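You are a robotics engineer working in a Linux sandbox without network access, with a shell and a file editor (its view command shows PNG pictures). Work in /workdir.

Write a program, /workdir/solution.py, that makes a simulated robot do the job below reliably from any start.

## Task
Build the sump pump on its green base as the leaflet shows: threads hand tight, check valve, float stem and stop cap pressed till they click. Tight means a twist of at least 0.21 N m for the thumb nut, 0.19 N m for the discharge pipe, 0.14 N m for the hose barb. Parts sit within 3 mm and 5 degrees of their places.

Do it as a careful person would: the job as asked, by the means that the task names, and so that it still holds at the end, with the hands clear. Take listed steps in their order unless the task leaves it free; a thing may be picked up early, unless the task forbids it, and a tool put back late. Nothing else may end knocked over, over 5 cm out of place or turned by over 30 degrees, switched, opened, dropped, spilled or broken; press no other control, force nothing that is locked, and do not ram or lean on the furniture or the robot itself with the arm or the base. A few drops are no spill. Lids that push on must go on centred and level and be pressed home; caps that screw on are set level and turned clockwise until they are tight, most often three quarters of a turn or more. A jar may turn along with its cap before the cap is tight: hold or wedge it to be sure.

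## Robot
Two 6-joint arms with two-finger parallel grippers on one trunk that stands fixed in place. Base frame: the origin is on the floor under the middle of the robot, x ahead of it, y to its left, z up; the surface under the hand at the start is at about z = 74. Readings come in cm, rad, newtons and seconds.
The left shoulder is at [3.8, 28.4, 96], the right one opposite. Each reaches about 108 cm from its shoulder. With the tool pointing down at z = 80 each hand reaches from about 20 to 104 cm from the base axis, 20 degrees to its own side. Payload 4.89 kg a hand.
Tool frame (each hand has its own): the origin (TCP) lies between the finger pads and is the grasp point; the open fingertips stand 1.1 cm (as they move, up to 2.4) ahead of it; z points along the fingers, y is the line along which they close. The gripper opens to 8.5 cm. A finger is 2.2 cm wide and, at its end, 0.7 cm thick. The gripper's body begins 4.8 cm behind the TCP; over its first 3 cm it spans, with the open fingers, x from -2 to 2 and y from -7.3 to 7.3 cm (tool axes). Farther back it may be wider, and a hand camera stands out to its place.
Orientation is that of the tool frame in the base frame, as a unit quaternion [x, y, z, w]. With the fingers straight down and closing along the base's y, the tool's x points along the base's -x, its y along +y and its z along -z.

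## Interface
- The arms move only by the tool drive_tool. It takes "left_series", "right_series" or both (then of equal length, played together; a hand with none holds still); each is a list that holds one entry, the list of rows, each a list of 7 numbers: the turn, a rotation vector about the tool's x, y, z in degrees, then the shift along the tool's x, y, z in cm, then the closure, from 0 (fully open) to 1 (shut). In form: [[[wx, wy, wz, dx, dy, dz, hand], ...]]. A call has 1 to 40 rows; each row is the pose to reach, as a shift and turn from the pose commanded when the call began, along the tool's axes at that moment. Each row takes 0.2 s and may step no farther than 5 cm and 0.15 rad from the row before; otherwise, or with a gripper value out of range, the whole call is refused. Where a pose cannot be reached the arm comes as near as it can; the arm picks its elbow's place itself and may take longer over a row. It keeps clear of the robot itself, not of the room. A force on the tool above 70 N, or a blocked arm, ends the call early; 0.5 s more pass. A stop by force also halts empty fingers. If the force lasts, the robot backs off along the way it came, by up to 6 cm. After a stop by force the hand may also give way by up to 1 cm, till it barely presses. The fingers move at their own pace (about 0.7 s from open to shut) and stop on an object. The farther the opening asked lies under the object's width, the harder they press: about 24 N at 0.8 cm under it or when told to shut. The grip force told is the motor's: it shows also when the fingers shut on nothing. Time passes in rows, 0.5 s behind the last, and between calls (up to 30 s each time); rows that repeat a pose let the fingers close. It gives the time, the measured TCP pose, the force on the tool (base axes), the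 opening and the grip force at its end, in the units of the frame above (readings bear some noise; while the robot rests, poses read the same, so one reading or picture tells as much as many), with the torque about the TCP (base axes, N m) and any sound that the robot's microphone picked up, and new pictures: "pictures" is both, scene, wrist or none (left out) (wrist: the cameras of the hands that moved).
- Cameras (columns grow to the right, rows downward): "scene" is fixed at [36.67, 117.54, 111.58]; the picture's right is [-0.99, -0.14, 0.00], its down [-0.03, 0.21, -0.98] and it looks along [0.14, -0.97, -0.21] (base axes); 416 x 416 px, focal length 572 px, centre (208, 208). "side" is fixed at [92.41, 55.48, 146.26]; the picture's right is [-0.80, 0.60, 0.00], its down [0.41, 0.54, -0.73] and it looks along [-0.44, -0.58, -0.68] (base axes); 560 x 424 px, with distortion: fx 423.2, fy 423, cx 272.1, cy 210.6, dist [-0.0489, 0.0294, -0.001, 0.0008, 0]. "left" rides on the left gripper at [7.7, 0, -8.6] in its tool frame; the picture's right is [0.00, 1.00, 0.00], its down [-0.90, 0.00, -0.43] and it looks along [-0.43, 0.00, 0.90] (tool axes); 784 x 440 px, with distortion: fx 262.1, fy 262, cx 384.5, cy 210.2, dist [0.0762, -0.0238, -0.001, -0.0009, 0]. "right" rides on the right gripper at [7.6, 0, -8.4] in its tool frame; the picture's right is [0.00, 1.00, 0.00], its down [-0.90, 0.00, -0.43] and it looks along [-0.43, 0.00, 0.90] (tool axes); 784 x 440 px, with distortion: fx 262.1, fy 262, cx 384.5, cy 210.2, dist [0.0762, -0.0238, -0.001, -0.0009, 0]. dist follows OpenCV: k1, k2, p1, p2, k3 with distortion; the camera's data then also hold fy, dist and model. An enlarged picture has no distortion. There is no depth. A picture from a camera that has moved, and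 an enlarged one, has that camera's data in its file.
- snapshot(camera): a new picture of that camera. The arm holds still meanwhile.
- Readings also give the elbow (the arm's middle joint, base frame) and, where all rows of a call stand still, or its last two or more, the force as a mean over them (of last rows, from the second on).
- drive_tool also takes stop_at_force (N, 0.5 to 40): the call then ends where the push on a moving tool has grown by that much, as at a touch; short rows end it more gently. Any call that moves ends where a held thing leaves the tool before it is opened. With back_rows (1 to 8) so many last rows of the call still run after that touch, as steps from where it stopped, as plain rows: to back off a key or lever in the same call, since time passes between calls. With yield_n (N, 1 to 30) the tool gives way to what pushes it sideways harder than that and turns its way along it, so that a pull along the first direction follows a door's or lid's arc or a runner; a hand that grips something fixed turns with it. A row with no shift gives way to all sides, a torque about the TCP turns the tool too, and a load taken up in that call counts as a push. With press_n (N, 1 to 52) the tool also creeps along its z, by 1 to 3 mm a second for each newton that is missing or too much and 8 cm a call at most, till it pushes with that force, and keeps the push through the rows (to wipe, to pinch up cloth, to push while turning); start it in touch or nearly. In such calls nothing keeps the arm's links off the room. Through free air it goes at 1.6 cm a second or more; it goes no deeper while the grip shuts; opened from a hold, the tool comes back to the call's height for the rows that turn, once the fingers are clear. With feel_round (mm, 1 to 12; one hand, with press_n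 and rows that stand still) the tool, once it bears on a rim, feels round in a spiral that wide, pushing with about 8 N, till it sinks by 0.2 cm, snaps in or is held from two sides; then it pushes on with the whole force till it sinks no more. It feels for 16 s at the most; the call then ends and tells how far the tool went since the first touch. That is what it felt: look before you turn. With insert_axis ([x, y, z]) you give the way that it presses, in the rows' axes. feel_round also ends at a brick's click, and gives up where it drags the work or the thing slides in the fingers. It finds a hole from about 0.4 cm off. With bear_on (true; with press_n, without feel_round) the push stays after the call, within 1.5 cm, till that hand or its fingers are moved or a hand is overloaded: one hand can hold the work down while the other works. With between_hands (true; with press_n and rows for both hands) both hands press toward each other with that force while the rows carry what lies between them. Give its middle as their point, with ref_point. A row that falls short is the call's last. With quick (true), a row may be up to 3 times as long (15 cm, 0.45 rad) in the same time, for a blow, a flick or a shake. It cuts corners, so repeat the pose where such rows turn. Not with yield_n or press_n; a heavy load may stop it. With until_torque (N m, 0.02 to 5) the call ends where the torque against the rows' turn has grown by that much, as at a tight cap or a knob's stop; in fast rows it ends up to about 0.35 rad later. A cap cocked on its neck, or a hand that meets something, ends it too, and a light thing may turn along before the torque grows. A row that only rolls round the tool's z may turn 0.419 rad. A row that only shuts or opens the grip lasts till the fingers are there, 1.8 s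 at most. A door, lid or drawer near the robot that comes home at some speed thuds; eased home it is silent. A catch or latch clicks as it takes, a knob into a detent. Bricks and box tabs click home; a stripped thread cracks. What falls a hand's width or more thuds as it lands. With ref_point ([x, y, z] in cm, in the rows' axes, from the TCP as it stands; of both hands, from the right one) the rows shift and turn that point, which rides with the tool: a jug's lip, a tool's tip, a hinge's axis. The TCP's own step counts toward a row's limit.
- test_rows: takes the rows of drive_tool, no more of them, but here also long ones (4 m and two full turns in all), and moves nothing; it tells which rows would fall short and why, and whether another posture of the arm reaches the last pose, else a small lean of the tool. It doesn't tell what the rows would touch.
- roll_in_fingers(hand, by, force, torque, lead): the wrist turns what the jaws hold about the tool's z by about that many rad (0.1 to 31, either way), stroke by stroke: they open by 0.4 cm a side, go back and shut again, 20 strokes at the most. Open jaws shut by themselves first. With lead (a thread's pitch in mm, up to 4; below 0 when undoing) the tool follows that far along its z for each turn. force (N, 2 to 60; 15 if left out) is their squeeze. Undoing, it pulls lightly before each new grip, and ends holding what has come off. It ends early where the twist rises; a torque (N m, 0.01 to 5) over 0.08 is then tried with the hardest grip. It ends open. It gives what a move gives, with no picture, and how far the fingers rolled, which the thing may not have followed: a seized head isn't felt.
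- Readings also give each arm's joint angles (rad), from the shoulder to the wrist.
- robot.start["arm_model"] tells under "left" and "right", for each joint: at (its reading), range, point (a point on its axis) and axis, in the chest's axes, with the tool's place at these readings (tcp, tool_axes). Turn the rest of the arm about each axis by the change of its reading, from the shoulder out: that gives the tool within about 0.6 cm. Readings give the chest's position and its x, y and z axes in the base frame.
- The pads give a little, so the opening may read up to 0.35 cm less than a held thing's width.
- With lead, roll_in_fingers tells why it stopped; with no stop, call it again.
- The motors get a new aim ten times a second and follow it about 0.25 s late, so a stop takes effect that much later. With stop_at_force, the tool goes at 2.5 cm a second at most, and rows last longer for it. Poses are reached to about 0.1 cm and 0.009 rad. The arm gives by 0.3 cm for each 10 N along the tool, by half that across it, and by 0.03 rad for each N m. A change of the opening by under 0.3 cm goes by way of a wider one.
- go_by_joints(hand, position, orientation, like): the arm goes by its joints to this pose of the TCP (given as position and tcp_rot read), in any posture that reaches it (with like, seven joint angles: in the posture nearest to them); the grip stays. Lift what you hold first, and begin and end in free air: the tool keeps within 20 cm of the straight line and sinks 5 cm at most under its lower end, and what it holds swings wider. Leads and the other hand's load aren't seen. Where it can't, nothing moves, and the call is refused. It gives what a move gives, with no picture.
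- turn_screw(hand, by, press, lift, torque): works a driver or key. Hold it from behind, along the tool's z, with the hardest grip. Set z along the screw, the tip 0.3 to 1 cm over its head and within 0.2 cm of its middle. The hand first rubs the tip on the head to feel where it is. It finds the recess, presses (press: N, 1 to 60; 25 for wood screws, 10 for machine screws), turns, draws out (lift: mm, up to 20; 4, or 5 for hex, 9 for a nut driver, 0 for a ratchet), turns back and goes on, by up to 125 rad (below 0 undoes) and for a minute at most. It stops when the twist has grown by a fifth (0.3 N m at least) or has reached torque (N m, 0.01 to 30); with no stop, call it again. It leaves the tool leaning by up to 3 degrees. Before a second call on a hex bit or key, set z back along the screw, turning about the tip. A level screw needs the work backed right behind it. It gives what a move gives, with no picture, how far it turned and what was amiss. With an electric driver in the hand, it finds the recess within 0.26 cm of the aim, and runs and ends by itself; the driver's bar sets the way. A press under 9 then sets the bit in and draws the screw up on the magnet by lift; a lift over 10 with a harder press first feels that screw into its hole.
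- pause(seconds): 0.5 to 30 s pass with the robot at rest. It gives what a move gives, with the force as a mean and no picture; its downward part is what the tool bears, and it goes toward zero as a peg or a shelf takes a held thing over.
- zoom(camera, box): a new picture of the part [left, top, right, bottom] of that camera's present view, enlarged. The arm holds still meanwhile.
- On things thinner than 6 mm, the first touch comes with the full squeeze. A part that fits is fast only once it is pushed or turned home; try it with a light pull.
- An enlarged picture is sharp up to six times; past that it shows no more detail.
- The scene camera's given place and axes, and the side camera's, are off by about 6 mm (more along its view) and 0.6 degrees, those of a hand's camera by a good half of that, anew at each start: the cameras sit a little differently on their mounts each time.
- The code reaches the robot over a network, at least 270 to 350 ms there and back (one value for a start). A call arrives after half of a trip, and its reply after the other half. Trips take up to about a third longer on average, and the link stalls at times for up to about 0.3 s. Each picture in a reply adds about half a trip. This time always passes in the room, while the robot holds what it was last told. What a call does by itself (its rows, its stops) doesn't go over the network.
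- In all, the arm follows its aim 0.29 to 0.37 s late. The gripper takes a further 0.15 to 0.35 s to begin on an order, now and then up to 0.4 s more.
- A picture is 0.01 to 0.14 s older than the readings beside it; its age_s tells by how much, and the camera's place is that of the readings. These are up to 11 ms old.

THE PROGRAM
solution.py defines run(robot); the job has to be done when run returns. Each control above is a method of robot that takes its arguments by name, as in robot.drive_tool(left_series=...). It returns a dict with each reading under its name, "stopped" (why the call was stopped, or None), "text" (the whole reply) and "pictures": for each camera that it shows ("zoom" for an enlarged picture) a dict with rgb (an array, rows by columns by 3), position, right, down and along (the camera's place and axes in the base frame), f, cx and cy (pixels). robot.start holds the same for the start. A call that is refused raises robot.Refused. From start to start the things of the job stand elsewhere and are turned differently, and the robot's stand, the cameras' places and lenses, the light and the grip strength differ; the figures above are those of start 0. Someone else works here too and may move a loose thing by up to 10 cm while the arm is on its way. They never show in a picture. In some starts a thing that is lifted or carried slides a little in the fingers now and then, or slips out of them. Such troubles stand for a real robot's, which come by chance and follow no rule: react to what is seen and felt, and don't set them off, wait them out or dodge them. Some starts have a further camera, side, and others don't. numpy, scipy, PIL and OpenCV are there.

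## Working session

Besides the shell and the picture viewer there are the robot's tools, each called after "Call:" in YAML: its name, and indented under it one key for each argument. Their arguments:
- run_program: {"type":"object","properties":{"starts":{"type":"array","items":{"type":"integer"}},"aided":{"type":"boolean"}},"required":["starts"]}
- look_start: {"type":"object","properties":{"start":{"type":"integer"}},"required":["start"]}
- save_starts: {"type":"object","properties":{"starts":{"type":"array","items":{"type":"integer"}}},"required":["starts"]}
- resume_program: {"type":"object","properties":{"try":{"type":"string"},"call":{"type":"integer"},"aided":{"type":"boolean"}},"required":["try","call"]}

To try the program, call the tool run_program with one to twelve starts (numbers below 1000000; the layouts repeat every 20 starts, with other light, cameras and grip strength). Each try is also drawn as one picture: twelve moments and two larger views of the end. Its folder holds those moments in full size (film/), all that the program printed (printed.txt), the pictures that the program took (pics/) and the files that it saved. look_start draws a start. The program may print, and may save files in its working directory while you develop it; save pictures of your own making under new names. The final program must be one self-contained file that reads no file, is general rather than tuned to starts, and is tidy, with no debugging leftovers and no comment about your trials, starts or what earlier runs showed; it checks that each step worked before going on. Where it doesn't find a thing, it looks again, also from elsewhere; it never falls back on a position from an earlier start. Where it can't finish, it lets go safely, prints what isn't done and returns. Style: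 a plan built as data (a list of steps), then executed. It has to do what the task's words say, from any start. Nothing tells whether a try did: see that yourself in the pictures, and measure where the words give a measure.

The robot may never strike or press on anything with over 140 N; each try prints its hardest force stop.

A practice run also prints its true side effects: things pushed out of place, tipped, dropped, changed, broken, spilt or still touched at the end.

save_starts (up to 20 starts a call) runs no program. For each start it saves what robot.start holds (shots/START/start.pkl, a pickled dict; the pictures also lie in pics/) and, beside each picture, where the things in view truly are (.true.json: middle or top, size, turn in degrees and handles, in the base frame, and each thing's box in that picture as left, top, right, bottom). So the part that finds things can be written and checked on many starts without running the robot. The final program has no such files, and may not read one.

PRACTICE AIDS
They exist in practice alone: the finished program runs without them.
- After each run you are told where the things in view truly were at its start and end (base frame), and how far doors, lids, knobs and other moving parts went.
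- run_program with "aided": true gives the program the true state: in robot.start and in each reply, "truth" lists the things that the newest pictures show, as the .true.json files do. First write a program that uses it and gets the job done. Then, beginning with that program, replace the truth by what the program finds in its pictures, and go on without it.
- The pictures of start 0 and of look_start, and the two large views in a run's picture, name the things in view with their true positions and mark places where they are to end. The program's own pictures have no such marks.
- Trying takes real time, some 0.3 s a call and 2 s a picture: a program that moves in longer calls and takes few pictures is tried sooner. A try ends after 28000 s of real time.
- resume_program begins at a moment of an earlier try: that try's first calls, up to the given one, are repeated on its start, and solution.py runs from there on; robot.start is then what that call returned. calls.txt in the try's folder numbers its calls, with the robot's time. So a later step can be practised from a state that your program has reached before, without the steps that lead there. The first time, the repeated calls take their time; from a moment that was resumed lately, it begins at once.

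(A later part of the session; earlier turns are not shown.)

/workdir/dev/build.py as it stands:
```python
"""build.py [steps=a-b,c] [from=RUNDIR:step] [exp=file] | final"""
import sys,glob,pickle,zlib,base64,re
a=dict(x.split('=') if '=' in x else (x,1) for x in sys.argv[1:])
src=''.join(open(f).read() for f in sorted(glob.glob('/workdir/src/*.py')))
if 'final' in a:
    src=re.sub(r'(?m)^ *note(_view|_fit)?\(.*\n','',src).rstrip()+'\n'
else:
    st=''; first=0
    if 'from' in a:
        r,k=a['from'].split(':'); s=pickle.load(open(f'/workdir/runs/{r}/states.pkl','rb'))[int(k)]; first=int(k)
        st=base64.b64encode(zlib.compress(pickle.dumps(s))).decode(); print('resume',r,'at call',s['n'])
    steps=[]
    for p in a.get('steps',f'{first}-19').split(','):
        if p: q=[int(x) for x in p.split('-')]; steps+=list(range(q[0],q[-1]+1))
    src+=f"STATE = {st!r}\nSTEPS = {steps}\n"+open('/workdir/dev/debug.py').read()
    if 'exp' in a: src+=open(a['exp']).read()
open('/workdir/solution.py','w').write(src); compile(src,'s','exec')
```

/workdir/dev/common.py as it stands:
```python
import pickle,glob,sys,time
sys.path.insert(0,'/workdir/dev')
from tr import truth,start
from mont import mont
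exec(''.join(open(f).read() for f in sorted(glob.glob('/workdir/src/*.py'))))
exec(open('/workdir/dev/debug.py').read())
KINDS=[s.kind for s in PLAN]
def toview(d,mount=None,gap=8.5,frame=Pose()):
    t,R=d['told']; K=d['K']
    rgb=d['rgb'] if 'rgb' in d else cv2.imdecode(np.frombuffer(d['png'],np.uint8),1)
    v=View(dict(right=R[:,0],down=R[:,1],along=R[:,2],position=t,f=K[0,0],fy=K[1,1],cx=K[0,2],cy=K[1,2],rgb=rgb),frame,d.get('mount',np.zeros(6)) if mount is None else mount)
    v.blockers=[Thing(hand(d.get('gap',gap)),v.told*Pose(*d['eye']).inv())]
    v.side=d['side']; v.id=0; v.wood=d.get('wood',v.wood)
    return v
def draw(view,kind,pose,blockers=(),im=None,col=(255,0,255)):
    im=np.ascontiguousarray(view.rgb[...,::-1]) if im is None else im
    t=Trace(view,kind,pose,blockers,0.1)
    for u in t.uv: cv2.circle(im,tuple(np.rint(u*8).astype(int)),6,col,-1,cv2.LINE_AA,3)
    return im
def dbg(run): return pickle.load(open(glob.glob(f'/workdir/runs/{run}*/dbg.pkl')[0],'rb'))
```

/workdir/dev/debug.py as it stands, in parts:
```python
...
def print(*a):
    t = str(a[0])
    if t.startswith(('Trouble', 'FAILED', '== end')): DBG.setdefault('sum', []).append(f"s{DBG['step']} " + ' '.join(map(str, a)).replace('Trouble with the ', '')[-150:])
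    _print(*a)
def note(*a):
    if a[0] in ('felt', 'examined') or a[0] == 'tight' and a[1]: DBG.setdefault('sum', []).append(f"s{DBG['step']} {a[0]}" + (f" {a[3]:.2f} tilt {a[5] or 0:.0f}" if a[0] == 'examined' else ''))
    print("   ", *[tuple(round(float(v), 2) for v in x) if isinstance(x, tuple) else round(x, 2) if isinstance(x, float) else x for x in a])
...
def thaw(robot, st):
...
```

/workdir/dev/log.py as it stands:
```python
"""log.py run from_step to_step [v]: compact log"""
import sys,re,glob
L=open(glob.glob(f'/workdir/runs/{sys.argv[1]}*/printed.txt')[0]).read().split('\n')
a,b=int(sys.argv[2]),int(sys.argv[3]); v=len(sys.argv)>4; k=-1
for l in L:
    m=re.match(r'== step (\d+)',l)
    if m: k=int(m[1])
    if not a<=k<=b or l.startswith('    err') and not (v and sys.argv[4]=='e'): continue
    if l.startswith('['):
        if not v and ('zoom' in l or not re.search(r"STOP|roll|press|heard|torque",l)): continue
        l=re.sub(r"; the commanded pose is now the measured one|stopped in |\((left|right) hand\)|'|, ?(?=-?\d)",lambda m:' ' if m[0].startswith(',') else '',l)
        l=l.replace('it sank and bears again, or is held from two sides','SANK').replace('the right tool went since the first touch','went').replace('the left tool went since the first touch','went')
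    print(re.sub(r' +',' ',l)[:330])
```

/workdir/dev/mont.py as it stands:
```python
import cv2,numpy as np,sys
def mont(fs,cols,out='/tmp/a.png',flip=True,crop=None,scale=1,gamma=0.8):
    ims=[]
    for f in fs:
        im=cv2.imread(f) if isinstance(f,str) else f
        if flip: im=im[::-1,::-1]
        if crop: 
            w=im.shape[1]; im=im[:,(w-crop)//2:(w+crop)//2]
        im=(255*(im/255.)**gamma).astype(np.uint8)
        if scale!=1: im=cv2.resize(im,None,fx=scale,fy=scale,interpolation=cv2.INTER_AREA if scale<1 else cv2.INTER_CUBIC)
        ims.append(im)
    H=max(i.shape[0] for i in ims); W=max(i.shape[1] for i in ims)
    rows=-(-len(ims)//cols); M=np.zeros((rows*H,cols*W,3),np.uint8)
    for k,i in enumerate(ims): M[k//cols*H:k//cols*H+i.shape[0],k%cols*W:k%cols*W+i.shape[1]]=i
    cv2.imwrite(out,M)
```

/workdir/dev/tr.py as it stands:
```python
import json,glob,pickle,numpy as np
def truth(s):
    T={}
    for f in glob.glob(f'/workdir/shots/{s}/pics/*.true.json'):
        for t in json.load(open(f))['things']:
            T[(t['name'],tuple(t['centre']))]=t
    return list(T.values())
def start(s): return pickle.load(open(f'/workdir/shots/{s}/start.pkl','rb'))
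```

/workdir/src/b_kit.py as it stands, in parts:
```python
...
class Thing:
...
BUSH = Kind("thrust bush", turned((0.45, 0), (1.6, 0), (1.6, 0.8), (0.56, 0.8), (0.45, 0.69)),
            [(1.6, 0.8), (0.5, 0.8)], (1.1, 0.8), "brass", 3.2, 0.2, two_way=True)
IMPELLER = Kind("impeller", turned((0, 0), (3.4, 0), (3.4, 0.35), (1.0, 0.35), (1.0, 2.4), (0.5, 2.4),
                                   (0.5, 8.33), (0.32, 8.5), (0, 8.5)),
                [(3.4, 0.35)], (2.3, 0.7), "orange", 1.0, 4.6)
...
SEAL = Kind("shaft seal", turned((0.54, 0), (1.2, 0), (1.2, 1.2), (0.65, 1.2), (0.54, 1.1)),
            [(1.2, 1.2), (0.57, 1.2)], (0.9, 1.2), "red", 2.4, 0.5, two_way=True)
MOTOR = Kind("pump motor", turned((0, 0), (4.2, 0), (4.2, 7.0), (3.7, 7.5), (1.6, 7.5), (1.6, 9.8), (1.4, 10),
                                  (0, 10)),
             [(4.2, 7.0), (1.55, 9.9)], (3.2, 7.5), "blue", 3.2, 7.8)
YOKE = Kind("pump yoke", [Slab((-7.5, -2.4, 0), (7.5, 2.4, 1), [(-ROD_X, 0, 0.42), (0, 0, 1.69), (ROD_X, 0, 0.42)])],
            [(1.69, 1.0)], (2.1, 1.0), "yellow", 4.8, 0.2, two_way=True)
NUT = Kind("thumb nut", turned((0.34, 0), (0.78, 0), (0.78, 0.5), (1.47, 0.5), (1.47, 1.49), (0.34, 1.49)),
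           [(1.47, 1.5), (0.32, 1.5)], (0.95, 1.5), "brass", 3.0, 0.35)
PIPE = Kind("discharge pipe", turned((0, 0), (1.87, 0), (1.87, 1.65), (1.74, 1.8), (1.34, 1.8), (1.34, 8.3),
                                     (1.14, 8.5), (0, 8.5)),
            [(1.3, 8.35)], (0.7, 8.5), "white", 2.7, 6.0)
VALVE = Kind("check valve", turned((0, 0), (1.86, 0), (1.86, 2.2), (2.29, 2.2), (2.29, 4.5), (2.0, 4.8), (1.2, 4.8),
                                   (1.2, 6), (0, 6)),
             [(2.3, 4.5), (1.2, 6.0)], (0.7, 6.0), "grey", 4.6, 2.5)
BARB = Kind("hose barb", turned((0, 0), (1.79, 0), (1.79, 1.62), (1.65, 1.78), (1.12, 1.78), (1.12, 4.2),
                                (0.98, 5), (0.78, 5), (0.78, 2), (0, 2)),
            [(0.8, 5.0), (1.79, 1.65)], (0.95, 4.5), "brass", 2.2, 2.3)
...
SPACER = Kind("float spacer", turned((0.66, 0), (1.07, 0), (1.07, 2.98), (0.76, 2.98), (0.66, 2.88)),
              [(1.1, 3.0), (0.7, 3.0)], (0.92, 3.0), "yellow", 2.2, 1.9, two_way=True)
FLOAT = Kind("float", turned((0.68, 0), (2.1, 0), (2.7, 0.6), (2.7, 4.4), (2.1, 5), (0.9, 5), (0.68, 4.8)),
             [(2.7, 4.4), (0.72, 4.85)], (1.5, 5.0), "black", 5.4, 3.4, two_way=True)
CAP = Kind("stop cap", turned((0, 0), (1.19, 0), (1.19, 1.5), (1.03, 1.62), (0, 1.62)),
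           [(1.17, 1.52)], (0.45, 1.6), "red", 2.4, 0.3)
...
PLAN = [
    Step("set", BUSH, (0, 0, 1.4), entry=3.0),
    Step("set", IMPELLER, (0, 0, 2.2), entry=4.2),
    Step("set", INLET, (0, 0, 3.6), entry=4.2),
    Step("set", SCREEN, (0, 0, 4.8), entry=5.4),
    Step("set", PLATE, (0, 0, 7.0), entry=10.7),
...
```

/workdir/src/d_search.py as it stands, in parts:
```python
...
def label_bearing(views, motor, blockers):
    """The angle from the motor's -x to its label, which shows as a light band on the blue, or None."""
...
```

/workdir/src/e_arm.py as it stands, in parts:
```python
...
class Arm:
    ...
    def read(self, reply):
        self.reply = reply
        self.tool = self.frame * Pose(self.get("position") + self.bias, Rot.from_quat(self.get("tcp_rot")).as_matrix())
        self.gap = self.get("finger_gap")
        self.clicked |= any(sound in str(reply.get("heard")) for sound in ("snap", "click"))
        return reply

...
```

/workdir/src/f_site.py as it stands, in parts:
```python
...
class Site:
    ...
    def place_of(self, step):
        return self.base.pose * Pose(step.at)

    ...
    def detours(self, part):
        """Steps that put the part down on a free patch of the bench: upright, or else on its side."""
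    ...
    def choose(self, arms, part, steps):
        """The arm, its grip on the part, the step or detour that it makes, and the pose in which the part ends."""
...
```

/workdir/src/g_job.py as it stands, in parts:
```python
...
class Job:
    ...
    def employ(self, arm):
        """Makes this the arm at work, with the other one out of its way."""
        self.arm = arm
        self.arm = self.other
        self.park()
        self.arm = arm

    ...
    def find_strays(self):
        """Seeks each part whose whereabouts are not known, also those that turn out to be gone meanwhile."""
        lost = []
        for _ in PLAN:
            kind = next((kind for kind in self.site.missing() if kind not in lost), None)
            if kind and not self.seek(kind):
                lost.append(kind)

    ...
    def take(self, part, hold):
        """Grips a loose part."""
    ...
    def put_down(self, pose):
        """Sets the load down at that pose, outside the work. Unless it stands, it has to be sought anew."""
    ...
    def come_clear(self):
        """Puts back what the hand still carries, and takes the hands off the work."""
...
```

Call:
resume_program:
  try: "024_start52"
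  call: 241

```text
start 52: the program ran to its end; ended at 851 s after 100 calls; force stops 0; side effects: none; picture: runs/025_start52/film.png
truly, at the start (base frame, cm): thrust bush middle [60.9, 16.5, 74.4], turned -60.0 degrees; impeller middle [45.4, 16.3, 78.2], turned 86.0 degrees; inlet plate middle [61.4, 26.2, 75.3], turned -98.0 degrees; intake screen middle [48.0, 26.5, 75.4], turned -87.0 degrees; seal plate middle [76.6, 29.9, 75.4], turned 60.0 degrees; shaft seal middle [52.2, 13.8, 74.6], turned 167.0 degrees; pump motor middle [52.1, -17.4, 79.0], turned -29.0 degrees; pump yoke middle [45.8, 1.2, 74.5], turned 8.0 degrees; float spacer middle [80.0, -8.5, 75.5], turned -147.0 degrees; float middle [53.0, -28.0, 76.5], turned 3.0 degrees; thumb nut middle [53.5, 6.7, 74.7], turned 135.0 degrees; thumb nut middle [54.0, -3.0, 74.7], turned -81.0 degrees; discharge pipe middle [70.0, -23.2, 78.2], turned -117.0 degrees; check valve middle [63.0, -22.5, 77.0], turned -173.0 degrees; hose barb middle [43.1, -30.8, 76.5], turned 14.0 degrees; float stem middle [78.6, -23.2, 82.3], turned -67.0 degrees
truly, at the end (base frame, cm): thrust bush middle [67.5, 0.5, 75.8], turned -30.0 degrees; impeller middle [67.5, 0.4, 80.5], turned 72.0 degrees; inlet plate middle [67.5, 0.5, 78.8], turned -129.0 degrees; intake screen middle [67.6, 0.4, 80.2], turned -132.0 degrees; seal plate middle [67.6, 0.4, 82.3], turned 42.0 degrees; shaft seal middle [67.6, 0.4, 82.9], turned 154.0 degrees; pump motor middle [67.5, 0.4, 87.3], turned -74.0 degrees; pump yoke middle [67.4, 0.5, 90.3], turned -90.0 degrees; float spacer middle [80.0, -8.5, 75.5], turned -147.0 degrees; float middle [53.0, -28.0, 76.5], turned 3.0 degrees; thumb nut middle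 [61.5, 0.5, 91.6], turned 94.0 degrees; thumb nut middle [56.6, -9.8, 74.7], turned -121.0 degrees; discharge pipe middle [70.0, -23.2, 78.2], turned -117.0 degrees; check valve middle [63.0, -22.5, 77.0], turned -173.0 degrees; hose barb middle [43.1, -30.8, 76.5], turned 14.0 degrees; float stem middle [78.6, -23.2, 82.3], turned -67.0 degrees
                                                                                                                                                                                                                                                                                                                                                                                                                                                                                                                                                                                                                                                                                                                                                                                                                                                                                                                                                                                                                                                                                                                                                                                                                                                                                                                                                                                                                                                                                                                                                                                                                                                                                                                                                                                                                                                                                                                                                                                                                                                                                                                                   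                                                                                                                                                                                                                               .
s8 pump yoke: the pump yoke was not where it had been
s8 examined 0.83 tilt 0
s8 examined 0.67 tilt 0
s8 pump yoke: the pump yoke slipped out of the fingers
s8 examined 0.75 tilt 0
s9 felt
s9 == end after call 341, real 892
```

```bash
cd /workdir; python3 dev/log.py 025_start52 8 9 v | grep -vE " stray |zoom" | cut -c1-190 | awk 'NR<12 || NR>30' | head -100
```

```text
== step 8 pump yoke after call 241, real 482
 choose pump yoke right 14.91 aside (-20.0, -16.0, 0.0) 0 take 98.0 leave 0.0 slants 0.0 0.0 slack 38.8 47.9 room 2.5 2.5
[242] t=575.0 drive r 24 p=[59.21 -3.95 110.4] F=[0.0 -0.2 -0.4] M=[-0.03 0.03 -0.02] gap=6.1/0.1 (5.5s)
[243] t=576.8 drive r 4 p=[57.96 -4.7 110.32] F=[-0.7 -0.2 -0.3] M=[-0.01 0.02 0.0] gap=6.1/0.0 (1.3s)
[244] t=579.8 drive r 10 p=[49.34 -9.22 96.47] F=[0.4 -0.5 -0.2] M=[0.02 0.03 0.0] gap=6.1/0.1 (1.9s)
 look pump yoke 0.12 0.2 [-0.29 0.17 0. ]
Trouble with the pump yoke: the pump yoke was not where it had been
[246] t=582.8 drive r 2 p=[49.33 -9.22 96.47] F=[0.07 -0.04 -0.35] M=[0.0 -0.02 0.0] gap=6.91/0.1 (2.4s)
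[247] t=584.2 drive r 2 p=[49.35 -9.2 97.06] F=[0.6 0.1 0.7] M=[-0.02 0.02 0.01] gap=6.91/0.2 (1.2s)
[248] t=587.0 drive r 6 p=[49.52 -9.23 109.94] F=[0.5 0.3 -0.4] M=[-0.01 -0.01 -0.01] gap=8.51/0.0 (1.9s)
 look check valve 0.61 0.61 [-0.01 -0.06 0. ]
[266] t=651.5 drive r 5 p=[45.77 1.22 96.49] F=[0.8 0.0 0.0] M=[-0.02 -0.02 -0.03] gap=6.11/0.0 (1.4s)
 look pump yoke 0.69 0.69 [0.01 0.02 0. ]
[268] t=655.1 drive r 8 p=[45.71 1.17 79.57] F=[-0.6 0.8 0.4] M=[-0.01 0.01 0.01] gap=6.11/0.1 (2.2s)
 look pump yoke 0.72 0.72 [-0.02 0.04 0. ]
 rival 0.2
[270] t=658.6 drive r 8 {stop_at_force: 5} p=[45.77 1.2 76.56] F=[-0.4 0.2 0.3] M=[0.0 0.02 0.03] gap=6.11/0.0 (2.6s)
[271] t=660.1 drive r 2 {stop_at_force: 5} p=[45.69 1.25 76.26] F=[0.9 0.0 0.8] M=[0.0 -0.05 -0.01] gap=6.11/0.0 (1.1s)
[272] t=661.9 drive r 2 p=[45.69 1.25 76.28] F=[-0.16 0.0 0.36] M=[-0.26 -0.03 -0.08] gap=4.79/37.5 (1.9s)
 look pump yoke 0.53 0.55 [-0.04 0. 0. ]
 held [ 0.09 -0.01 0.01]
[274] t=665.2 drive r 31 p=[48.68 -4.62 80.22] F=[-0.1 -0.1 -0.8] M=[-0.01 0.03 0.02] gap=3.6/0.1 STOP row 8 : the held thing left the tool (2.6s)
Trouble with the pump yoke: the pump yoke slipped out of the fingers
[275] t=667.0 drive r 2 p=[48.63 -4.58 80.21] F=[0.06 -0.2 -0.07] M=[0.03 0.04 0.0] gap=4.4/0.0 (1.2s)
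[276] t=670.1 drive r 10 p=[48.59 -4.6 97.61] F=[0.5 -0.7 0.4] M=[-0.01 0.03 0.01] gap=4.4/0.1 (1.9s)
[277] t=672.9 drive r 6 p=[49.43 -4.47 109.89] F=[0.6 0.2 0.0] M=[0.02 -0.02 -0.01] gap=8.54/0.0 (1.6s)
 look thumb nut 0.65 0.66 [ 0.05 -0.05 0. ]
 look thumb nut 0.49 0.49 [-0. -0.06 0. ]
 spots [(0.66, [46.0, -4.0, 75.0]), (0.66, [46.0, 5.0, 75.0]), (0.65, [46.0, 0.0, 75.0])]
[279] t=678.2 drive r 11 p=[49.24 -5.83 96.63] F=[-0.4 -0.5 0.2] M=[-0.02 0.04 0.01] gap=8.54/0.0 (2.5s)
[281] t=683.6 drive r 19 p=[43.21 -5.8 96.75] F=[0.5 1.2 0.4] M=[-0.03 -0.01 0.02] gap=8.54/0.1 (2.8s)
[283] t=688.9 drive r 19 p=[46.22 -0.62 96.75] F=[-0.3 0.1 0.7] M=[-0.03 0.0 0.02] gap=8.54/0.0 (3.1s)
 examined pump yoke [46.36 -4.27 74.99] 0.75 [46.12 0.54 0.5 ] 0.0
 choose pump yoke right 0.41 set (0.0, 0.0, 15.8) 0 take 92.0 leave 0.0 slants 0.0 0.0 slack 34.6 15.0 room 2.5 2.5
[285] t=703.9 drive r 24 p=[45.96 0.61 96.49] F=[1.1 -0.4 0.1] M=[0.0 -0.02 -0.05] gap=6.11/0.0 (7.5s)
[286] t=705.4 drive r 3 p=[45.96 0.74 96.53] F=[-0.3 -0.6 -0.7] M=[0.0 0.04 0.0] gap=6.11/0.0 (0.8s)
 look pump yoke 0.75 0.75 [ 0.01 -0.05 0. ]
[288] t=708.9 drive r 8 p=[45.93 0.61 79.51] F=[0.4 0.1 -0.5] M=[0.02 0.01 0.01] gap=6.11/0.0 (1.6s)
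 look pump yoke 0.67 0.67 [0.01 0.03 0. ]
 rival 0.19
[290] t=712.4 drive r 8 {stop_at_force: 5} p=[45.93 0.7 76.53] F=[0.8 0.8 0.6] M=[0.0 0.01 -0.01] gap=6.11/0.1 (1.9s)
[291] t=713.8 drive r 2 {stop_at_force: 5} p=[46.13 0.72 76.24] F=[0.8 -0.1 0.3] M=[-0.03 0.02 0.0] gap=6.11/0.1 (0.8s)
[292] t=715.9 drive r 2 p=[46.13 0.72 76.25] F=[-0.3 0.11 0.4] M=[0.06 -0.01 0.04] gap=4.78/37.7 (2.1s)
 look pump yoke 0.51 0.52 [-0.01 0. 0. ]
 held [0.04 0. 0.02]
[294] t=723.1 drive r 25 p=[67.5 0.52 96.77] F=[-0.4 0.3 -1.1] M=[0.03 0.03 0.01] gap=4.78/38.0 (6.5s)
 in hand [0.83 0.84] moved [ 0.03 -0.02 -0.08 1.02]
 seat 0.61 153 [-0.02 0.02 0. ]
[296] t=726.1 drive r 5 p=[67.51 0.54 95.25] F=[-0.2 0.3 -0.7] M=[-0.01 0.01 -0.02] gap=4.78/38.5 (2.2s)
[297] t=727.5 drive r 2 p=[67.51 0.54 95.25] F=[-0.2 0.3 -1.5] M=[-0.01 0.02 -0.04] gap=4.78/37.4 (1.6s)
[298] t=728.9 drive r 2 p=[67.43 0.48 95.21] F=[-0.4 -0.4 -1.0] M=[0.0 0.03 0.02] gap=4.78/37.6 (1.1s)
 over [-0.03 0.01 3.13]
[299] t=733.1 drive r 16 {stop_at_force: 8} p=[67.42 0.45 92.14] F=[0.8 -0.1 1.2] M=[-0.01 0.04 0.02] gap=4.78/37.8 STOP row 16 : force; ROW (11.0s)
 lowered [-0.03 -0.02 0.06]
[300] t=734.9 drive r 2 p=[67.42 0.45 92.14] F=[-0.13 -0.06 0.17] M=[0.0 -0.02 0.0] gap=5.62/0.2 (2.7s)
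[301] t=736.7 drive r 4 p=[67.48 0.51 93.57] F=[-0.2 0.2 0.1] M=[-0.05 -0.02 -0.03] gap=5.62/0.0 (1.2s)
[302] t=738.3 drive r 3 p=[67.41 0.57 96.42] F=[0.8 0.5 -0.4] M=[-0.05 -0.01 0.04] gap=5.62/0.1 (1.3s)
 inspect 0.74 [-0.1 -0.04 0.18] 1.25
== step 9 thumb nut after call 303, real 669
 choose thumb nut right 0.77 screw (-6.0, 0.0, 16.8) 0 take 15.0 leave 45.0 slants 0.0 0.0 slack 24.9 19.2 room 2.5 1.88
[304] t=742.2 drive r 6 p=[53.67 6.63 97.27] F=[0.2 0.2 -1.3] M=[-0.01 0.02 -0.01] gap=4.34/0.0 (2.9s)
 look thumb nut 0.61 0.61 [-0.06 0.11 0. ]
[306] t=745.6 drive r 8 p=[53.33 6.56 80.27] F=[1.2 -0.1 -0.2] M=[-0.02 -0.01 0.01] gap=4.34/0.1 (1.9s)
 look thumb nut 0.84 0.84 [ 0.1 -0. 0. ]
 rival 0.41
[308] t=749.5 drive r 9 {stop_at_force: 5} p=[53.55 6.68 77.0] F=[0.7 -0.3 0.2] M=[-0.02 -0.02 0.0] gap=4.34/0.0 (2.3s)
[309] t=751.0 drive r 2 {stop_at_force: 5} p=[53.6 6.74 76.66] F=[0.5 0.4 -0.4] M=[-0.02 -0.02 -0.01] gap=4.34/0.0 (1.0s)
[310] t=752.8 drive r 2 p=[53.59 6.74 76.66] F=[-0.16 -0.06 0.25] M=[-0.02 -0.01 -0.01] gap=3.03/37.8 (1.8s)
 look thumb nut 0.87 0.87 [ 0.04 -0. 0. ]
 held [-0.04 0.01 -0. ]
[312] t=763.2 drive r 40 p=[61.47 0.53 96.99] F=[0.4 0.5 -0.5] M=[0.03 0.06 0.0] gap=2.95/37.8 (12.5s)
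[313] t=764.5 drive r 1 p=[61.46 0.52 97.0] F=[0.33 0.37 -0.51] M=[0.03 0.0 0.03] gap=2.95/38.0 (1.1s)
 in hand [0.83 0.83] moved [-0.14 -0.01 0.1 -2.03]
 seat 0.66 209 [0.05 0.06 0. ]
[315] t=767.2 drive r 4 p=[61.51 0.51 95.65] F=[0.3 0.2 -1.5] M=[0.01 -0.03 0.01] gap=2.95/38.0 (3.0s)
[316] t=768.6 drive r 2 p=[61.45 0.48 95.73] F=[0.4 -0.1 -0.4] M=[-0.01 0.04 0.02] gap=2.95/37.1 (1.8s)
 over [0.01 0.03 2.19]
[317] t=770.7 drive r 12 {stop_at_force: 8} p=[61.49 0.36 95.12] F=[0.6 0.8 1.6] M=[0.03 -0.04 0.03] gap=2.95/37.7 STOP row 6 : force; ROW (3.9s)
 lowered [ 0.05 -0.09 1.58]
[318] t=775.9 drive r 3 {press_n: 12, insert_axis: [-0.03433249231634882 -0.0061824650567062316 0.9993913433171064], feel_round: 3} p=[61.59 0.56 93.91] F=[0.08 -0.41 6.53] M=[0.05 0.02 -0.0
 felt [0.18 0.12 0.37]
[319] t=779.7 drive r 14 {until_torque: 0.21} p=[61.58 0.39 93.88] F=[-0.6 -8.2 1.6] M=[0.01 -0.05 0.07] gap=2.94/38.1 (11.7s)
 sweep [-2.8 2.8] [1.84 1.13 1.3 1.17 2.01 2.5 2.5 2.5 1.68 1.12 1.28 1.23 2.19 2.5 2.5 ]
[320] t=782.0 drive r 2 p=[61.57 0.39 93.88] F=[0.32 -0.32 -0.17] M=[-0.06 -0.01 -0.02] gap=3.79/0.1 (4.1s)
[321] t=786.4 drive r 12 p=[61.55 0.48 93.94] F=[-0.4 -0.4 0.3] M=[-0.02 -0.02 0.04] gap=2.97/38.0 (4.3s)
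[322] t=790.4 drive r 15 {until_torque: 0.11} p=[61.5 0.45 93.78] F=[1.7 -2.3 0.0] M=[-0.05 -0.13 0.0] gap=2.93/37.7 (11.7s)
 stroke 5.6 twist 0.0 height 0.54
[323] t=792.7 drive r 2 p=[61.48 0.55 93.79] F=[0.56 -1.13 -0.12] M=[-0.01 -0.01 0.01] gap=3.8/0.0 (4.8s)
[324] t=797.5 drive r 15 p=[61.5 0.46 93.85] F=[0.9 -3.1 -0.3] M=[-0.08 -0.02 -0.02] gap=2.97/37.6 (5.9s)
[325] t=801.5 drive r 15 {until_torque: 0.11} p=[61.5 0.45 93.7] F=[-0.3 -3.4 0.3] M=[-0.21 -0.22 0.03] gap=2.97/37.6 (13.1s)
 stroke 5.6 twist 0.03 height 0.46
[326] t=803.2 drive r 2 p=[61.49 0.48 93.74] F=[0.26 -0.67 -0.34] M=[0.01 -0.02 0.01] gap=3.87/0.0 (3.5s)
[327] t=808.3 drive r 15 p=[61.54 0.48 93.77] F=[-0.4 -1.9 0.6] M=[-0.04 -0.01 0.0] gap=3.02/37.9 (6.3s)
[328] t=813.2 drive r 15 {until_torque: 0.11} p=[61.51 0.47 93.61] F=[0.2 -0.4 -0.3] M=[-0.26 -0.32 -0.04] gap=3.02/37.7 (17.0s)
 stroke 5.6 twist -0.04 height 0.37
[329] t=816.2 drive r 2 p=[61.49 0.47 93.67] F=[0.0 0.04 -1.0] M=[0.03 0.02 0.0] gap=3.78/0.0 (4.5s)
[330] t=821.0 drive r 15 p=[61.49 0.46 93.8] F=[0.4 -1.6 0.7] M=[-0.02 0.03 -0.04] gap=2.96/38.0 (5.8s)
[331] t=825.1 drive r 15 {until_torque: 0.11} p=[61.52 0.47 93.55] F=[1.1 -0.4 0.1] M=[-0.1 -0.28 -0.03] gap=2.91/37.3 (15.5s)
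 stroke 5.6 twist -0.03 height 0.28
[332] t=826.9 drive r 2 p=[61.5 0.5 93.55] F=[0.24 -0.38 0.16] M=[0.02 -0.03 -0.04] gap=3.78/0.0 (4.1s)
```

```bash
cd /workdir; python3 dev/log.py 024_start52 6 8 v | grep -vE " stray |zoom" | grep -E "label|torque|==|STOP|held|Trouble|exam" | cut -c1-200 | head -24; cat > /tmp/t.py <<'EOF'
exec(open('/workdir/dev/common.py').read())
for run in ('024_start52','025_start52'):
    D=dbg(run); job=thaw(None,D['states'][8]); m=Thing(MOTOR,job.site.place_of(PLAN[6]))
    for i,d in enumerate(D['views']):
        if d['step']>=8:
            v=toview(d); out=[]; note=lambda *a: out.append(a)
            b=label_bearing([v],m,[job.site.base])
            if b is not None: print(run,i,d['call'],out[-1][1:])
EOF
python3 /tmp/t.py
```

```text
== step 6 pump motor after call 148, real 1284
 held [-0.18 -0.01 0.1 ]
[165] t=389.7 drive r 14 {stop_at_force: 8} p=[67.3 0.44 92.46] F=[0.2 -0.9 -7.0] M=[-0.02 -0.09 0.0] gap=3.2/38.3 STOP row 14 : force; ROW (7.1s)
== step 7 pump motor after call 169, real 1341
 label 7.55 75
[177] t=414.5 drive r 7 {until_torque: 0.2} p=[67.45 0.43 92.39] F=[-1.1 0.8 0.1] M=[0.0 0.03 0.05] gap=3.16/38.0 (12.6s)
 label 31.5 3
[188] t=436.2 drive r 2 {until_torque: 0.2} p=[67.43 0.45 92.42] F=[-0.9 0.1 2.4] M=[0.0 0.0 0.13] gap=3.22/37.5 (4.7s)
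 label 31.95 -1
== step 8 pump yoke after call 193, real 1403
Trouble with the pump yoke: the pump yoke was not where it had been
 examined pump yoke [47.69 -1.19 75. ] 0.75 [48.25 -5.76 0.52] 0.0
 held [0.06 0.01 0.06]
[217] t=509.6 drive r 32 p=[49.77 1.65 80.36] F=[-0.6 -0.8 -0.5] M=[0.08 -0.03 0.02] gap=3.6/0.1 STOP row 8 : the held thing left the tool (5.3s)
Trouble with the pump yoke: the pump yoke slipped out of the fingers
 examined pump yoke [48.46 -0.55 75. ] 0.83 [48.92 -4.92 0.51] 0.0
Trouble with the pump yoke: no hand can get at the pump yoke
Trouble with the pump yoke: no hand can get at the pump yoke
Trouble with the pump yoke: no hand can get at the pump yoke
Trouble with the pump yoke: no hand can get at the pump yoke
Trouble with the pump yoke: no hand can get at the pump yoke
Trouble with the pump yoke: no hand can get at the pump yoke
Trouble with the pump yoke: no hand can get at the pump yoke
Trouble with the pump yoke: no hand can get at the pump yoke
024_start52 61 201 (np.float64(24.10273051544888), np.int64(1))
024_start52 65 210 (np.float64(17.140585425413324), np.int64(17))
024_start52 68 221 (np.float64(21.89036492400713), np.int64(2))
024_start52 71 227 (np.float64(17.989448028566645), np.int64(-25))
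024_start52 72 242 (np.float64(40.39963634535753), np.int64(-3))
025_start52 0 245 (np.float64(27.822423436719156), np.int64(-5))
025_start52 1 249 (np.float64(32.40506219361028), np.int64(23))
025_start52 5 258 (np.float64(24.70646165442394), np.int64(21))
025_start52 12 278 (np.float64(32.39300463517928), np.int64(24))
025_start52 24 314 (np.float64(7.145972802812172), np.int64(57))
025_start52 25 341 (np.float64(3.470373168861918), np.int64(79))
```

```bash
cd /workdir; cat > dev/exp_tip.py <<'EOF'
def before(job, robot):
    site = job.site
    rng = np.random.default_rng(int(abs(site.loose[0].pose.t[0]) * 100000) % 9973)
    pool = [IMPELLER, SEAL, NUT, PIPE, VALVE, BARB, SPACER, FLOAT, CAP, BUSH, YOKE]
    kinds = [pool[i] for i in rng.permutation(len(pool))[:4]]
    real = job.perform
    def tip(step):
        job.find_strays()
        part = next(p for p in site.loose if p.kind is step.kind)
        spots = site.detours(part)
        if step.kind is YOKE:
            keep = site.ways_to_take
            site.ways_to_take = lambda arm, part, lean, along: keep(arm, part, lean, along) if along else []
        else:
            site.detours = lambda part: [replace(s, tilt=t) for s in spots for t in (1.35, -1.35)]
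        try:
            way = site.choose([job.arm, job.other], part, [])
        finally:
            site.__dict__.pop('detours', None); site.__dict__.pop('ways_to_take', None)
        if way:
            job.employ(way[0]); job.take(part, way[1]); job.put_down(way[3])
            print('Trouble with the TIPPED', step.kind.name)
    def perform(step):
        if step.entry and step.kind in kinds:
            kinds.remove(step.kind)
            try:
                tip(step)
            except (Trouble, StopIteration) as e:
                print('Trouble with the tipping', e); job.come_clear()
        return real(step)
    job.perform = perform
EOF
python3 - <<'EOF'
s=open('/workdir/dev/debug.py').read()
s=s.replace("if a[0] in ('felt', 'examined') or a[0] == 'tight' and a[1]:","if a[0] == 'examined':").replace("[-25:]","[-40:]")
open('/workdir/dev/debug.py','w').write(s)
EOF
python3 dev/build.py exp=dev/exp_tip.py
```

```text
(no output)
```

Call:
run_program:
  starts: [58,59,60,61,62,63,64,65,66,67,68,69]

```text
start 58: the program ran to its end; ended at 2703 s after 954 calls; force stops 0; side effects: sp stop is still touched; picture: runs/026_start58/film.png
truly, at the start (base frame, cm): thrust bush middle [64.4, 21.3, 74.4], turned 112.0 degrees; impeller middle [55.3, 20.4, 78.2], turned -97.0 degrees; inlet plate middle [69.1, 30.9, 75.3], turned -85.0 degrees; intake screen middle [53.2, 30.7, 75.4], turned -177.0 degrees; seal plate middle [82.8, 29.3, 75.4], turned -74.0 degrees; shaft seal middle [60.5, 8.4, 74.6], turned -3.0 degrees; pump motor middle [52.8, -8.2, 79.0], turned 178.0 degrees; pump yoke middle [51.3, 7.3, 74.5], turned 1.0 degrees; float spacer middle [89.3, 7.9, 75.5], turned 30.0 degrees; float middle [59.4, -27.1,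 76.5], turned 151.0 degrees; thumb nut middle [57.7, 1.5, 74.7], turned 0.0 degrees; thumb nut middle [83.4, 14.4, 74.7], turned -96.0 degrees; discharge pipe middle [73.5, -12.3, 78.2], turned 171.0 degrees; check valve middle [52.9, -16.8, 77.0], turned -101.0 degrees; hose barb middle [73.1, -22.0, 76.5], turned -36.0 degrees; float stem middle [85.0, -13.6, 82.3], turned -68.0 degrees
truly, at the end (base frame, cm): thrust bush middle [72.5, 5.5, 75.8], turned 101.0 degrees; impeller middle [72.5, 5.5, 80.4], turned -112.0 degrees; inlet plate middle [72.4, 5.5, 78.8], turned -116.0 degrees; intake screen middle [72.4, 5.6, 80.2], turned 137.0 degrees; seal plate middle [72.4, 5.6, 82.3], turned -104.0 degrees; shaft seal middle [72.4, 5.5, 82.9], turned -149.0 degrees; pump motor middle [72.5, 5.6, 87.3], turned -89.0 degrees; pump yoke middle [72.5, 5.6, 90.3], turned 90.0 degrees; float spacer middle [72.5, 15.2, 78.9], turned 20.0 degrees; float middle [72.5, 15.3, 82.9], turned -179.0 degrees; thumb nut middle [66.5, 5.5, 91.5], turned 1.0 degrees; thumb nut middle [78.5, 5.5, 91.5], turned -15.0 degrees; discharge pipe middle [72.5, -4.3, 81.7], turned -174.0 degrees; check valve middle [72.5, -4.3, 86.9], turned -125.0 degrees; hose barb middle [72.5, -4.3, 91.2], turned -21.0 degrees; float stem middle [72.5, 15.3, 82.9], turned -38.0 degrees
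                                                                                                                                                                                                                                                                                                                                                                                                                                                                                                                                                                                                                                                                                                                                                                                                                                                                                                                                                                                                                                                                                                                                         .
s0 thrust bush: the thrust bush slipped out of the fingers
s0 examined 0.74 tilt 0
s5 TIPPED shaft seal
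s5 examined 0.57 tilt 89
s8 TIPPED pump yoke
s12 discharge pipe: the discharge pipe slipped out of the fingers
s12 examined 0.70 tilt 0
s13 TIPPED check valve
s13 examined 0.54 tilt 90
s13 check valve: the check valve was not where it had been
s13 examined 0.54 tilt 90
s13 check valve: the check valve was not where it had been
s13 examined 0.56 tilt 90
s13 check valve: the check valve was not where it had been
s13 examined 0.51 tilt 90
s13 check valve: the check valve was not where it had been
s13 examined 0.51 tilt 90
s13 check valve: the check valve was not where it had been
s13 examined 0.52 tilt 90
s19 TIPPED stop cap
s19 examined 0.57 tilt 93
s19 stop cap: the stop cap does not go into its place
s19 stop cap: the stop cap does not go into its place
s19 stop cap: the stop cap does not go into its place
s19 stop cap: the stop cap does not go into its place
s19 stop cap: the stop cap does not go into its place
s19 stop cap: the stop cap does not go into its place
s19 stop cap: the stop cap does not go into its place
s19 stop cap: the stop cap does not go into its place
s19 stop cap: the stop cap does not go into its place
s19 ].entry: raise Trouble('step failed')
                                                   ^^^^^^^^^^^^^^^^^^^^^^^^^^^^
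<run_path>.Trouble: step failed

start 59: the program ran to its end; ended at 855 s after 255 calls; force stops 0; side effects: none; picture: runs/026_start59/film.png
truly, at the start (base frame, cm): thrust bush middle [59.9, 18.3, 74.4], turned 163.0 degrees; impeller middle [47.5, 14.5, 78.2], turned 8.0 degrees; inlet plate middle [62.0, 27.6, 75.3], turned -92.0 degrees; intake screen middle [49.8, 26.5, 75.4], turned 178.0 degrees; seal plate middle [75.6, 24.6, 75.4], turned -102.0 degrees; shaft seal middle [56.3, 8.8, 74.6], turned 51.0 degrees; pump motor middle [50.4, -15.9, 79.0], turned -106.0 degrees; pump yoke middle [46.8, 0.4, 74.5], turned 14.0 degrees; float spacer middle [50.0, -26.9, 75.5], turned -98.0 degrees; float middle [42.4, -27.8, 76.5], turned -128.0 degrees; thumb nut middle [78.9, -0.8, 74.7], turned 144.0 degrees; thumb nut middle [56.8, -3.9, 74.7], turned -161.0 degrees; discharge pipe middle [60.5, -22.7, 78.2], turned -42.0 degrees; check valve middle [58.9, -29.9, 77.0], turned -109.0 degrees; hose barb middle [75.1, -15.8, 76.5], turned -50.0 degrees; float stem middle [72.1, -25.0, 82.3], turned -128.0 degrees
truly, at the end (base frame, cm): thrust bush middle [67.5, 0.5, 75.8], turned 150.0 degrees; impeller middle [58.6, 17.4, 75.9], turned 97.0 degrees; inlet plate middle [62.0, 27.6, 75.3], turned -92.0 degrees; intake screen middle [49.8, 26.5, 75.4], turned 178.0 degrees; seal plate middle [75.6, 24.6, 75.4], turned -102.0 degrees; shaft seal middle [56.3, 8.8, 74.6], turned 51.0 degrees; pump motor middle [50.4, -15.9, 79.0], turned -106.0 degrees; pump yoke middle [46.8, 0.4, 74.5], turned 14.0 degrees; float spacer middle [50.0, -26.9, 75.5], turned -98.0 degrees; float middle [42.4, -27.8, 76.5], turned -128.0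 degrees; thumb nut middle [78.9, -0.8, 74.7], turned 144.0 degrees; thumb nut middle [56.8, -3.9, 74.7], turned -161.0 degrees; discharge pipe middle [60.5, -22.7, 78.2], turned -42.0 degrees; check valve middle [58.9, -29.9, 77.0], turned -109.0 degrees; hose barb middle [75.1, -15.8, 76.5], turned -50.0 degrees; float stem middle [72.1, -25.0, 82.3], turned -128.0 degrees
                                                                                                                                                                                                                                                                                                                                                                                                                                                                                                                                                                                                                                                                                                                                                                                                                                                                                                                                                                                                                                                                                                                                                                                                                                                                                                                                                                                                                                                                                                                                                                                                                                                                                                                                                                                                                                                                                                             .
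s0 TIPPED thrust bush
s0 examined 0.43 tilt 83
s0 thrust bush: the thrust bush was not where it had been
s0 examined 0.44 tilt 85
s1 TIPPED impeller
s1 examined 0.18 tilt 18
s1 examined 0.15 tilt 0
s1 examined 0.19 tilt 40
s1 examined 0.29 tilt 0
s1 examined 0.14 tilt 50
s1 examined 0.58 tilt 0
s1 impeller: the impeller is not to be seen
s1 examined 0.18 tilt 49
s1 examined 0.15 tilt 63
s1 examined 0.10 tilt 60
s1 examined 0.32 tilt 0
s1 examined 0.63 tilt 0
s1 impeller: the impeller is not to be seen
s1 ].entry: raise Trouble('step failed')
                                                   ^^^^^^^^^^^^^^^^^^^^^^^^^^^^
<run_path>.Trouble: step failed

start 60: the program ran to its end; ended at 824 s after 221 calls; force stops 0; side effects: none; picture: runs/026_start60/film.png
truly, at the start (base frame, cm): thrust bush middle [67.7, 16.4, 74.4], turned -15.0 degrees; impeller middle [49.4, 16.8, 78.2], turned -104.0 degrees; inlet plate middle [63.1, 27.2, 75.3], turned -83.0 degrees; intake screen middle [48.6, 27.2, 75.4], turned -88.0 degrees; seal plate middle [77.2, 20.9, 75.4], turned -3.0 degrees; shaft seal middle [79.6, 5.6, 74.6], turned 17.0 degrees; pump motor middle [49.9, -13.0, 79.0], turned 177.0 degrees; pump yoke middle [46.2, 1.5, 74.5], turned -8.0 degrees; float spacer middle [54.3, -5.4, 75.5], turned -157.0 degrees; float middle [45.0, -26.4, 76.5], turned 81.0 degrees; thumb nut middle [54.6, 4.4, 74.7], turned -58.0 degrees; thumb nut middle [79.2, -0.7, 74.7], turned 118.0 degrees; discharge pipe middle [60.1, -19.5, 78.2], turned -71.0 degrees; check valve middle [53.0, -22.6, 77.0], turned -70.0 degrees; hose barb middle [76.0, -17.6, 76.5], turned 3.0 degrees; float stem middle [73.1, -25.1, 82.3], turned -74.0 degrees
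truly, at the end (base frame, cm): thrust bush middle [67.5, 0.5, 75.8], turned -30.0 degrees; impeller middle [60.1, 13.5, 75.8], turned -93.0 degrees; inlet plate middle [63.1, 27.2, 75.3], turned -83.0 degrees; intake screen middle [48.6, 27.2, 75.4], turned -88.0 degrees; seal plate middle [77.2, 20.9, 75.4], turned -3.0 degrees; shaft seal middle [79.6, 5.6, 74.6], turned 17.0 degrees; pump motor middle [49.9, -13.0, 79.0], turned 177.0 degrees; pump yoke middle [46.2, 1.5, 74.5], turned -8.0 degrees; float spacer middle [54.3, -5.4, 75.5], turned -157.0 degrees; float middle [45.0, -26.4, 76.5], turned 81.0 degrees; thumb nut middle [54.6, 4.4, 74.7], turned -58.0 degrees; thumb nut middle [79.2, -0.7, 74.7], turned 118.0 degrees; discharge pipe middle [60.1, -19.5, 78.2], turned -71.0 degrees; check valve middle [53.0, -22.6, 77.0], turned -70.0 degrees; hose barb middle [76.0, -17.6, 76.5], turned 3.0 degrees; float stem middle [73.1, -25.1, 82.3], turned -74.0 degrees
                                                                                                                                                                                                                                                                                                                                                                                                                                                                                                                                                                                                                                                                                                                                                                                                                                                                                                                                                                                                                                                                                                                                                                                                                                                                                                                                                                                                                                                               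                                                                                                                                                                                                                                                                                                                                                                                                               .
s1 TIPPED impeller
s1 examined 0.23 tilt 123
s1 examined 0.16 tilt 25
s1 examined 0.23 tilt 119
s1 examined 0.23 tilt 58
s1 examined 0.15 tilt 117
s1 examined 0.15 tilt 0
s1 examined 0.21 tilt 103
s1 impeller: the impeller is not to be seen
s1 examined 0.20 tilt 58
s1 examined 0.14 tilt 60
s1 examined 0.25 tilt 116
s1 examined 0.28 tilt 142
s1 examined 0.17 tilt 85
s1 examined 0.29 tilt 0
s1 examined 0.42 tilt 116
s1 examined 0.31 tilt 152
s1 examined 0.17 tilt 25
s1 examined 0.20 tilt 11
s1 impeller: the impeller is not to be seen
s1 ].entry: raise Trouble('step failed')
                                                   ^^^^^^^^^^^^^^^^^^^^^^^^^^^^
<run_path>.Trouble: step failed

start 61: the program ran to its end; ended at 985 s after 226 calls; force stops 0; side effects: none; picture: runs/026_start61/film.png
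truly, at the start (base frame, cm): thrust bush middle [52.8, 11.0, 74.4], turned -99.0 degrees; impeller middle [43.0, 9.6, 78.2], turned 0.0 degrees; inlet plate middle [58.7, 21.1, 75.3], turned -83.0 degrees; intake screen middle [44.0, 22.1, 75.4], turned -17.0 degrees; seal plate middle [71.9, 14.9, 75.4], turned -90.0 degrees; shaft seal middle [49.4, -7.4, 74.6], turned -64.0 degrees; pump motor middle [41.6, -17.1, 79.0], turned -94.0 degrees; pump yoke middle [40.5, -3.2, 74.5], turned 160.0 degrees; float spacer middle [65.2, -19.3, 75.5], turned 61.0 degrees; float middle [42.7, -27.0, 76.5], turned -84.0 degrees; thumb nut middle [73.5, -1.1, 74.7], turned 3.0 degrees; thumb nut middle [52.3, -33.2, 74.7], turned -81.0 degrees; discharge pipe middle [56.8, -25.5, 78.2], turned -85.0 degrees; check valve middle [50.0, -27.2, 77.0], turned -94.0 degrees; hose barb middle [75.9, -20.7, 76.5], turned 113.0 degrees; float stem middle [64.7, -27.1, 82.3], turned -79.0 degrees
truly, at the end (base frame, cm): thrust bush middle [62.6, -4.5, 75.8], turned -115.0 degrees; impeller middle [55.1, -15.9, 75.9], turned -90.0 degrees; inlet plate middle [58.7, 21.1, 75.3], turned -83.0 degrees; intake screen middle [44.0, 22.1, 75.4], turned -17.0 degrees; seal plate middle [71.9, 14.9, 75.4], turned -90.0 degrees; shaft seal middle [49.4, -7.4, 74.6], turned -64.0 degrees; pump motor middle [41.6, -17.1, 79.0], turned -94.0 degrees; pump yoke middle [40.5, -3.2, 74.5], turned 160.0 degrees; float spacer middle [65.2, -19.3, 75.5], turned 61.0 degrees; float middle [42.7, -27.0, 76.5], turned -84.0 degrees; thumb nut middle [73.5, -1.1, 74.7], turned 3.0 degrees; thumb nut middle [52.3, -33.2, 74.7], turned -81.0 degrees; discharge pipe middle [56.8, -25.5, 78.2], turned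 -85.0 degrees; check valve middle [50.0, -27.2, 77.0], turned -94.0 degrees; hose barb middle [75.9, -20.7, 76.5], turned 113.0 degrees; float stem middle [64.7, -27.1, 82.3], turned -79.0 degrees
                                                                                                                                                                                                                                                                                                                                                                                                                                                                                                                                                                                                                                                                                                                                                                                                                                                                                                                                                                                                                                                                                                                                                                                                                                                                                                                                                                                                                                                                                                                                                                                                                                                                                                                                                                                                                           .
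s1 TIPPED impeller
s1 examined 0.24 tilt 57
s1 examined 0.26 tilt 23
s1 examined 0.20 tilt 73
s1 examined 0.28 tilt 153
s1 examined 0.23 tilt 45
s1 examined 0.08 tilt 0
s1 examined 0.31 tilt 27
s1 examined 0.22 tilt 67
s1 examined 0.30 tilt 123
s1 examined 0.27 tilt 60
s1 impeller: the impeller is not to be seen
s1 examined 0.17 tilt 120
s1 examined 0.27 tilt 14
s1 examined 0.31 tilt 161
s1 examined 0.23 tilt 18
s1 examined 0.30 tilt 73
s1 examined 0.35 tilt 109
s1 examined 0.27 tilt 160
s1 examined 0.23 tilt 124
s1 examined 0.24 tilt 136
s1 impeller: the impeller is not to be seen
s1 ].entry: raise Trouble('step failed')
                                                   ^^^^^^^^^^^^^^^^^^^^^^^^^^^^
<run_path>.Trouble: step failed

start 62: the program ran to its end; ended at 1008 s after 268 calls; force stops 0; side effects: none; picture: runs/026_start62/film.png
truly, at the start (base frame, cm): thrust bush middle [34.7, 7.9, 74.4], turned -111.0 degrees; impeller middle [36.8, 20.5, 78.2], turned -92.0 degrees; inlet plate middle [51.0, 30.7, 75.3], turned -92.0 degrees; intake screen middle [38.0, 30.4, 75.4], turned -93.0 degrees; seal plate middle [66.4, 33.7, 75.4], turned 149.0 degrees; shaft seal middle [51.0, -22.9, 74.6], turned -80.0 degrees; pump motor middle [35.5, -9.2, 79.0], turned 89.0 degrees; pump yoke middle [43.4, 4.9, 74.5], turned -13.0 degrees; float spacer middle [44.5, -14.4, 75.5], turned 64.0 degrees; float middle [41.9, -22.7, 76.5], turned 35.0 degrees; thumb nut middle [60.4, -14.3, 74.7], turned -28.0 degrees; thumb nut middle [69.6, 12.6, 74.7], turned 22.0 degrees; discharge pipe middle [72.6, -15.3, 78.2], turned 178.0 degrees; check valve middle [53.1, -12.4, 77.0], turned -65.0 degrees; hose barb middle [46.0, -8.0, 76.5],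 turned 8.0 degrees; float stem middle [65.1, -22.7, 82.3], turned -94.0 degrees
truly, at the end (base frame, cm): thrust bush middle [57.5, 5.5, 75.8], turned -122.0 degrees; impeller middle [57.5, 5.5, 80.4], turned -107.0 degrees; inlet plate middle [57.5, 5.5, 78.8], turned -122.0 degrees; intake screen middle [44.4, 23.6, 75.4], turned -79.0 degrees; seal plate middle [66.4, 33.7, 75.4], turned 149.0 degrees; shaft seal middle [51.0, -22.9, 74.6], turned -80.0 degrees; pump motor middle [35.5, -9.2, 79.0], turned 89.0 degrees; pump yoke middle [43.4, 4.9, 74.5], turned -12.0 degrees; float spacer middle [44.5, -14.4, 75.5], turned 64.0 degrees; float middle [41.9, -22.7, 76.5], turned 35.0 degrees; thumb nut middle [60.4, -14.3, 74.7], turned -28.0 degrees; thumb nut middle [69.6, 12.6, 74.7], turned 22.0 degrees; discharge pipe middle [72.6, -15.3, 78.2], turned 178.0 degrees; check valve middle [53.1, -12.4, 77.0], turned -65.0 degrees; hose barb middle [46.0, -8.0, 76.5], turned 8.0 degrees; float stem middle [65.1, -22.7, 82.3], turned -94.0 degrees
                                                                                                                                                                                                                                                                                                                                                                                                                                                                                                                                                                                                                                                                                                                                                                                                                                                                                                                                                                                                                                                                                                                                                                                                                                                                                                                                                                           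                                                                                                                                                                                                                                                                                                                                                                                       .
s0 tipping the thrust bush slipped out of the fingers
s0 examined 0.72 tilt 0
s3 intake screen: the intake screen slipped out of the fingers
s3 examined 0.38 tilt 0
s3 examined 0.24 tilt 51
s3 examined 0.19 tilt 79
s3 examined 0.36 tilt 83
s3 examined 0.24 tilt 52
s3 examined 0.23 tilt 57
s3 examined 0.28 tilt 60
s3 intake screen: the intake screen is not to be seen
s3 examined 0.26 tilt 63
s3 examined 0.21 tilt 55
s3 examined 0.23 tilt 58
s3 examined 0.17 tilt 8
s3 examined 0.24 tilt 39
s3 examined 0.25 tilt 87
s3 examined 0.39 tilt 0
s3 examined 0.24 tilt 55
s3 examined 0.20 tilt 58
s3 intake screen: the intake screen is not to be seen
s3 ].entry: raise Trouble('step failed')
                                                   ^^^^^^^^^^^^^^^^^^^^^^^^^^^^
<run_path>.Trouble: step failed

start 63: the program ran to its end; ended at 3614 s after 1127 calls; force stops 0; side effects: none; picture: runs/026_start63/film.png
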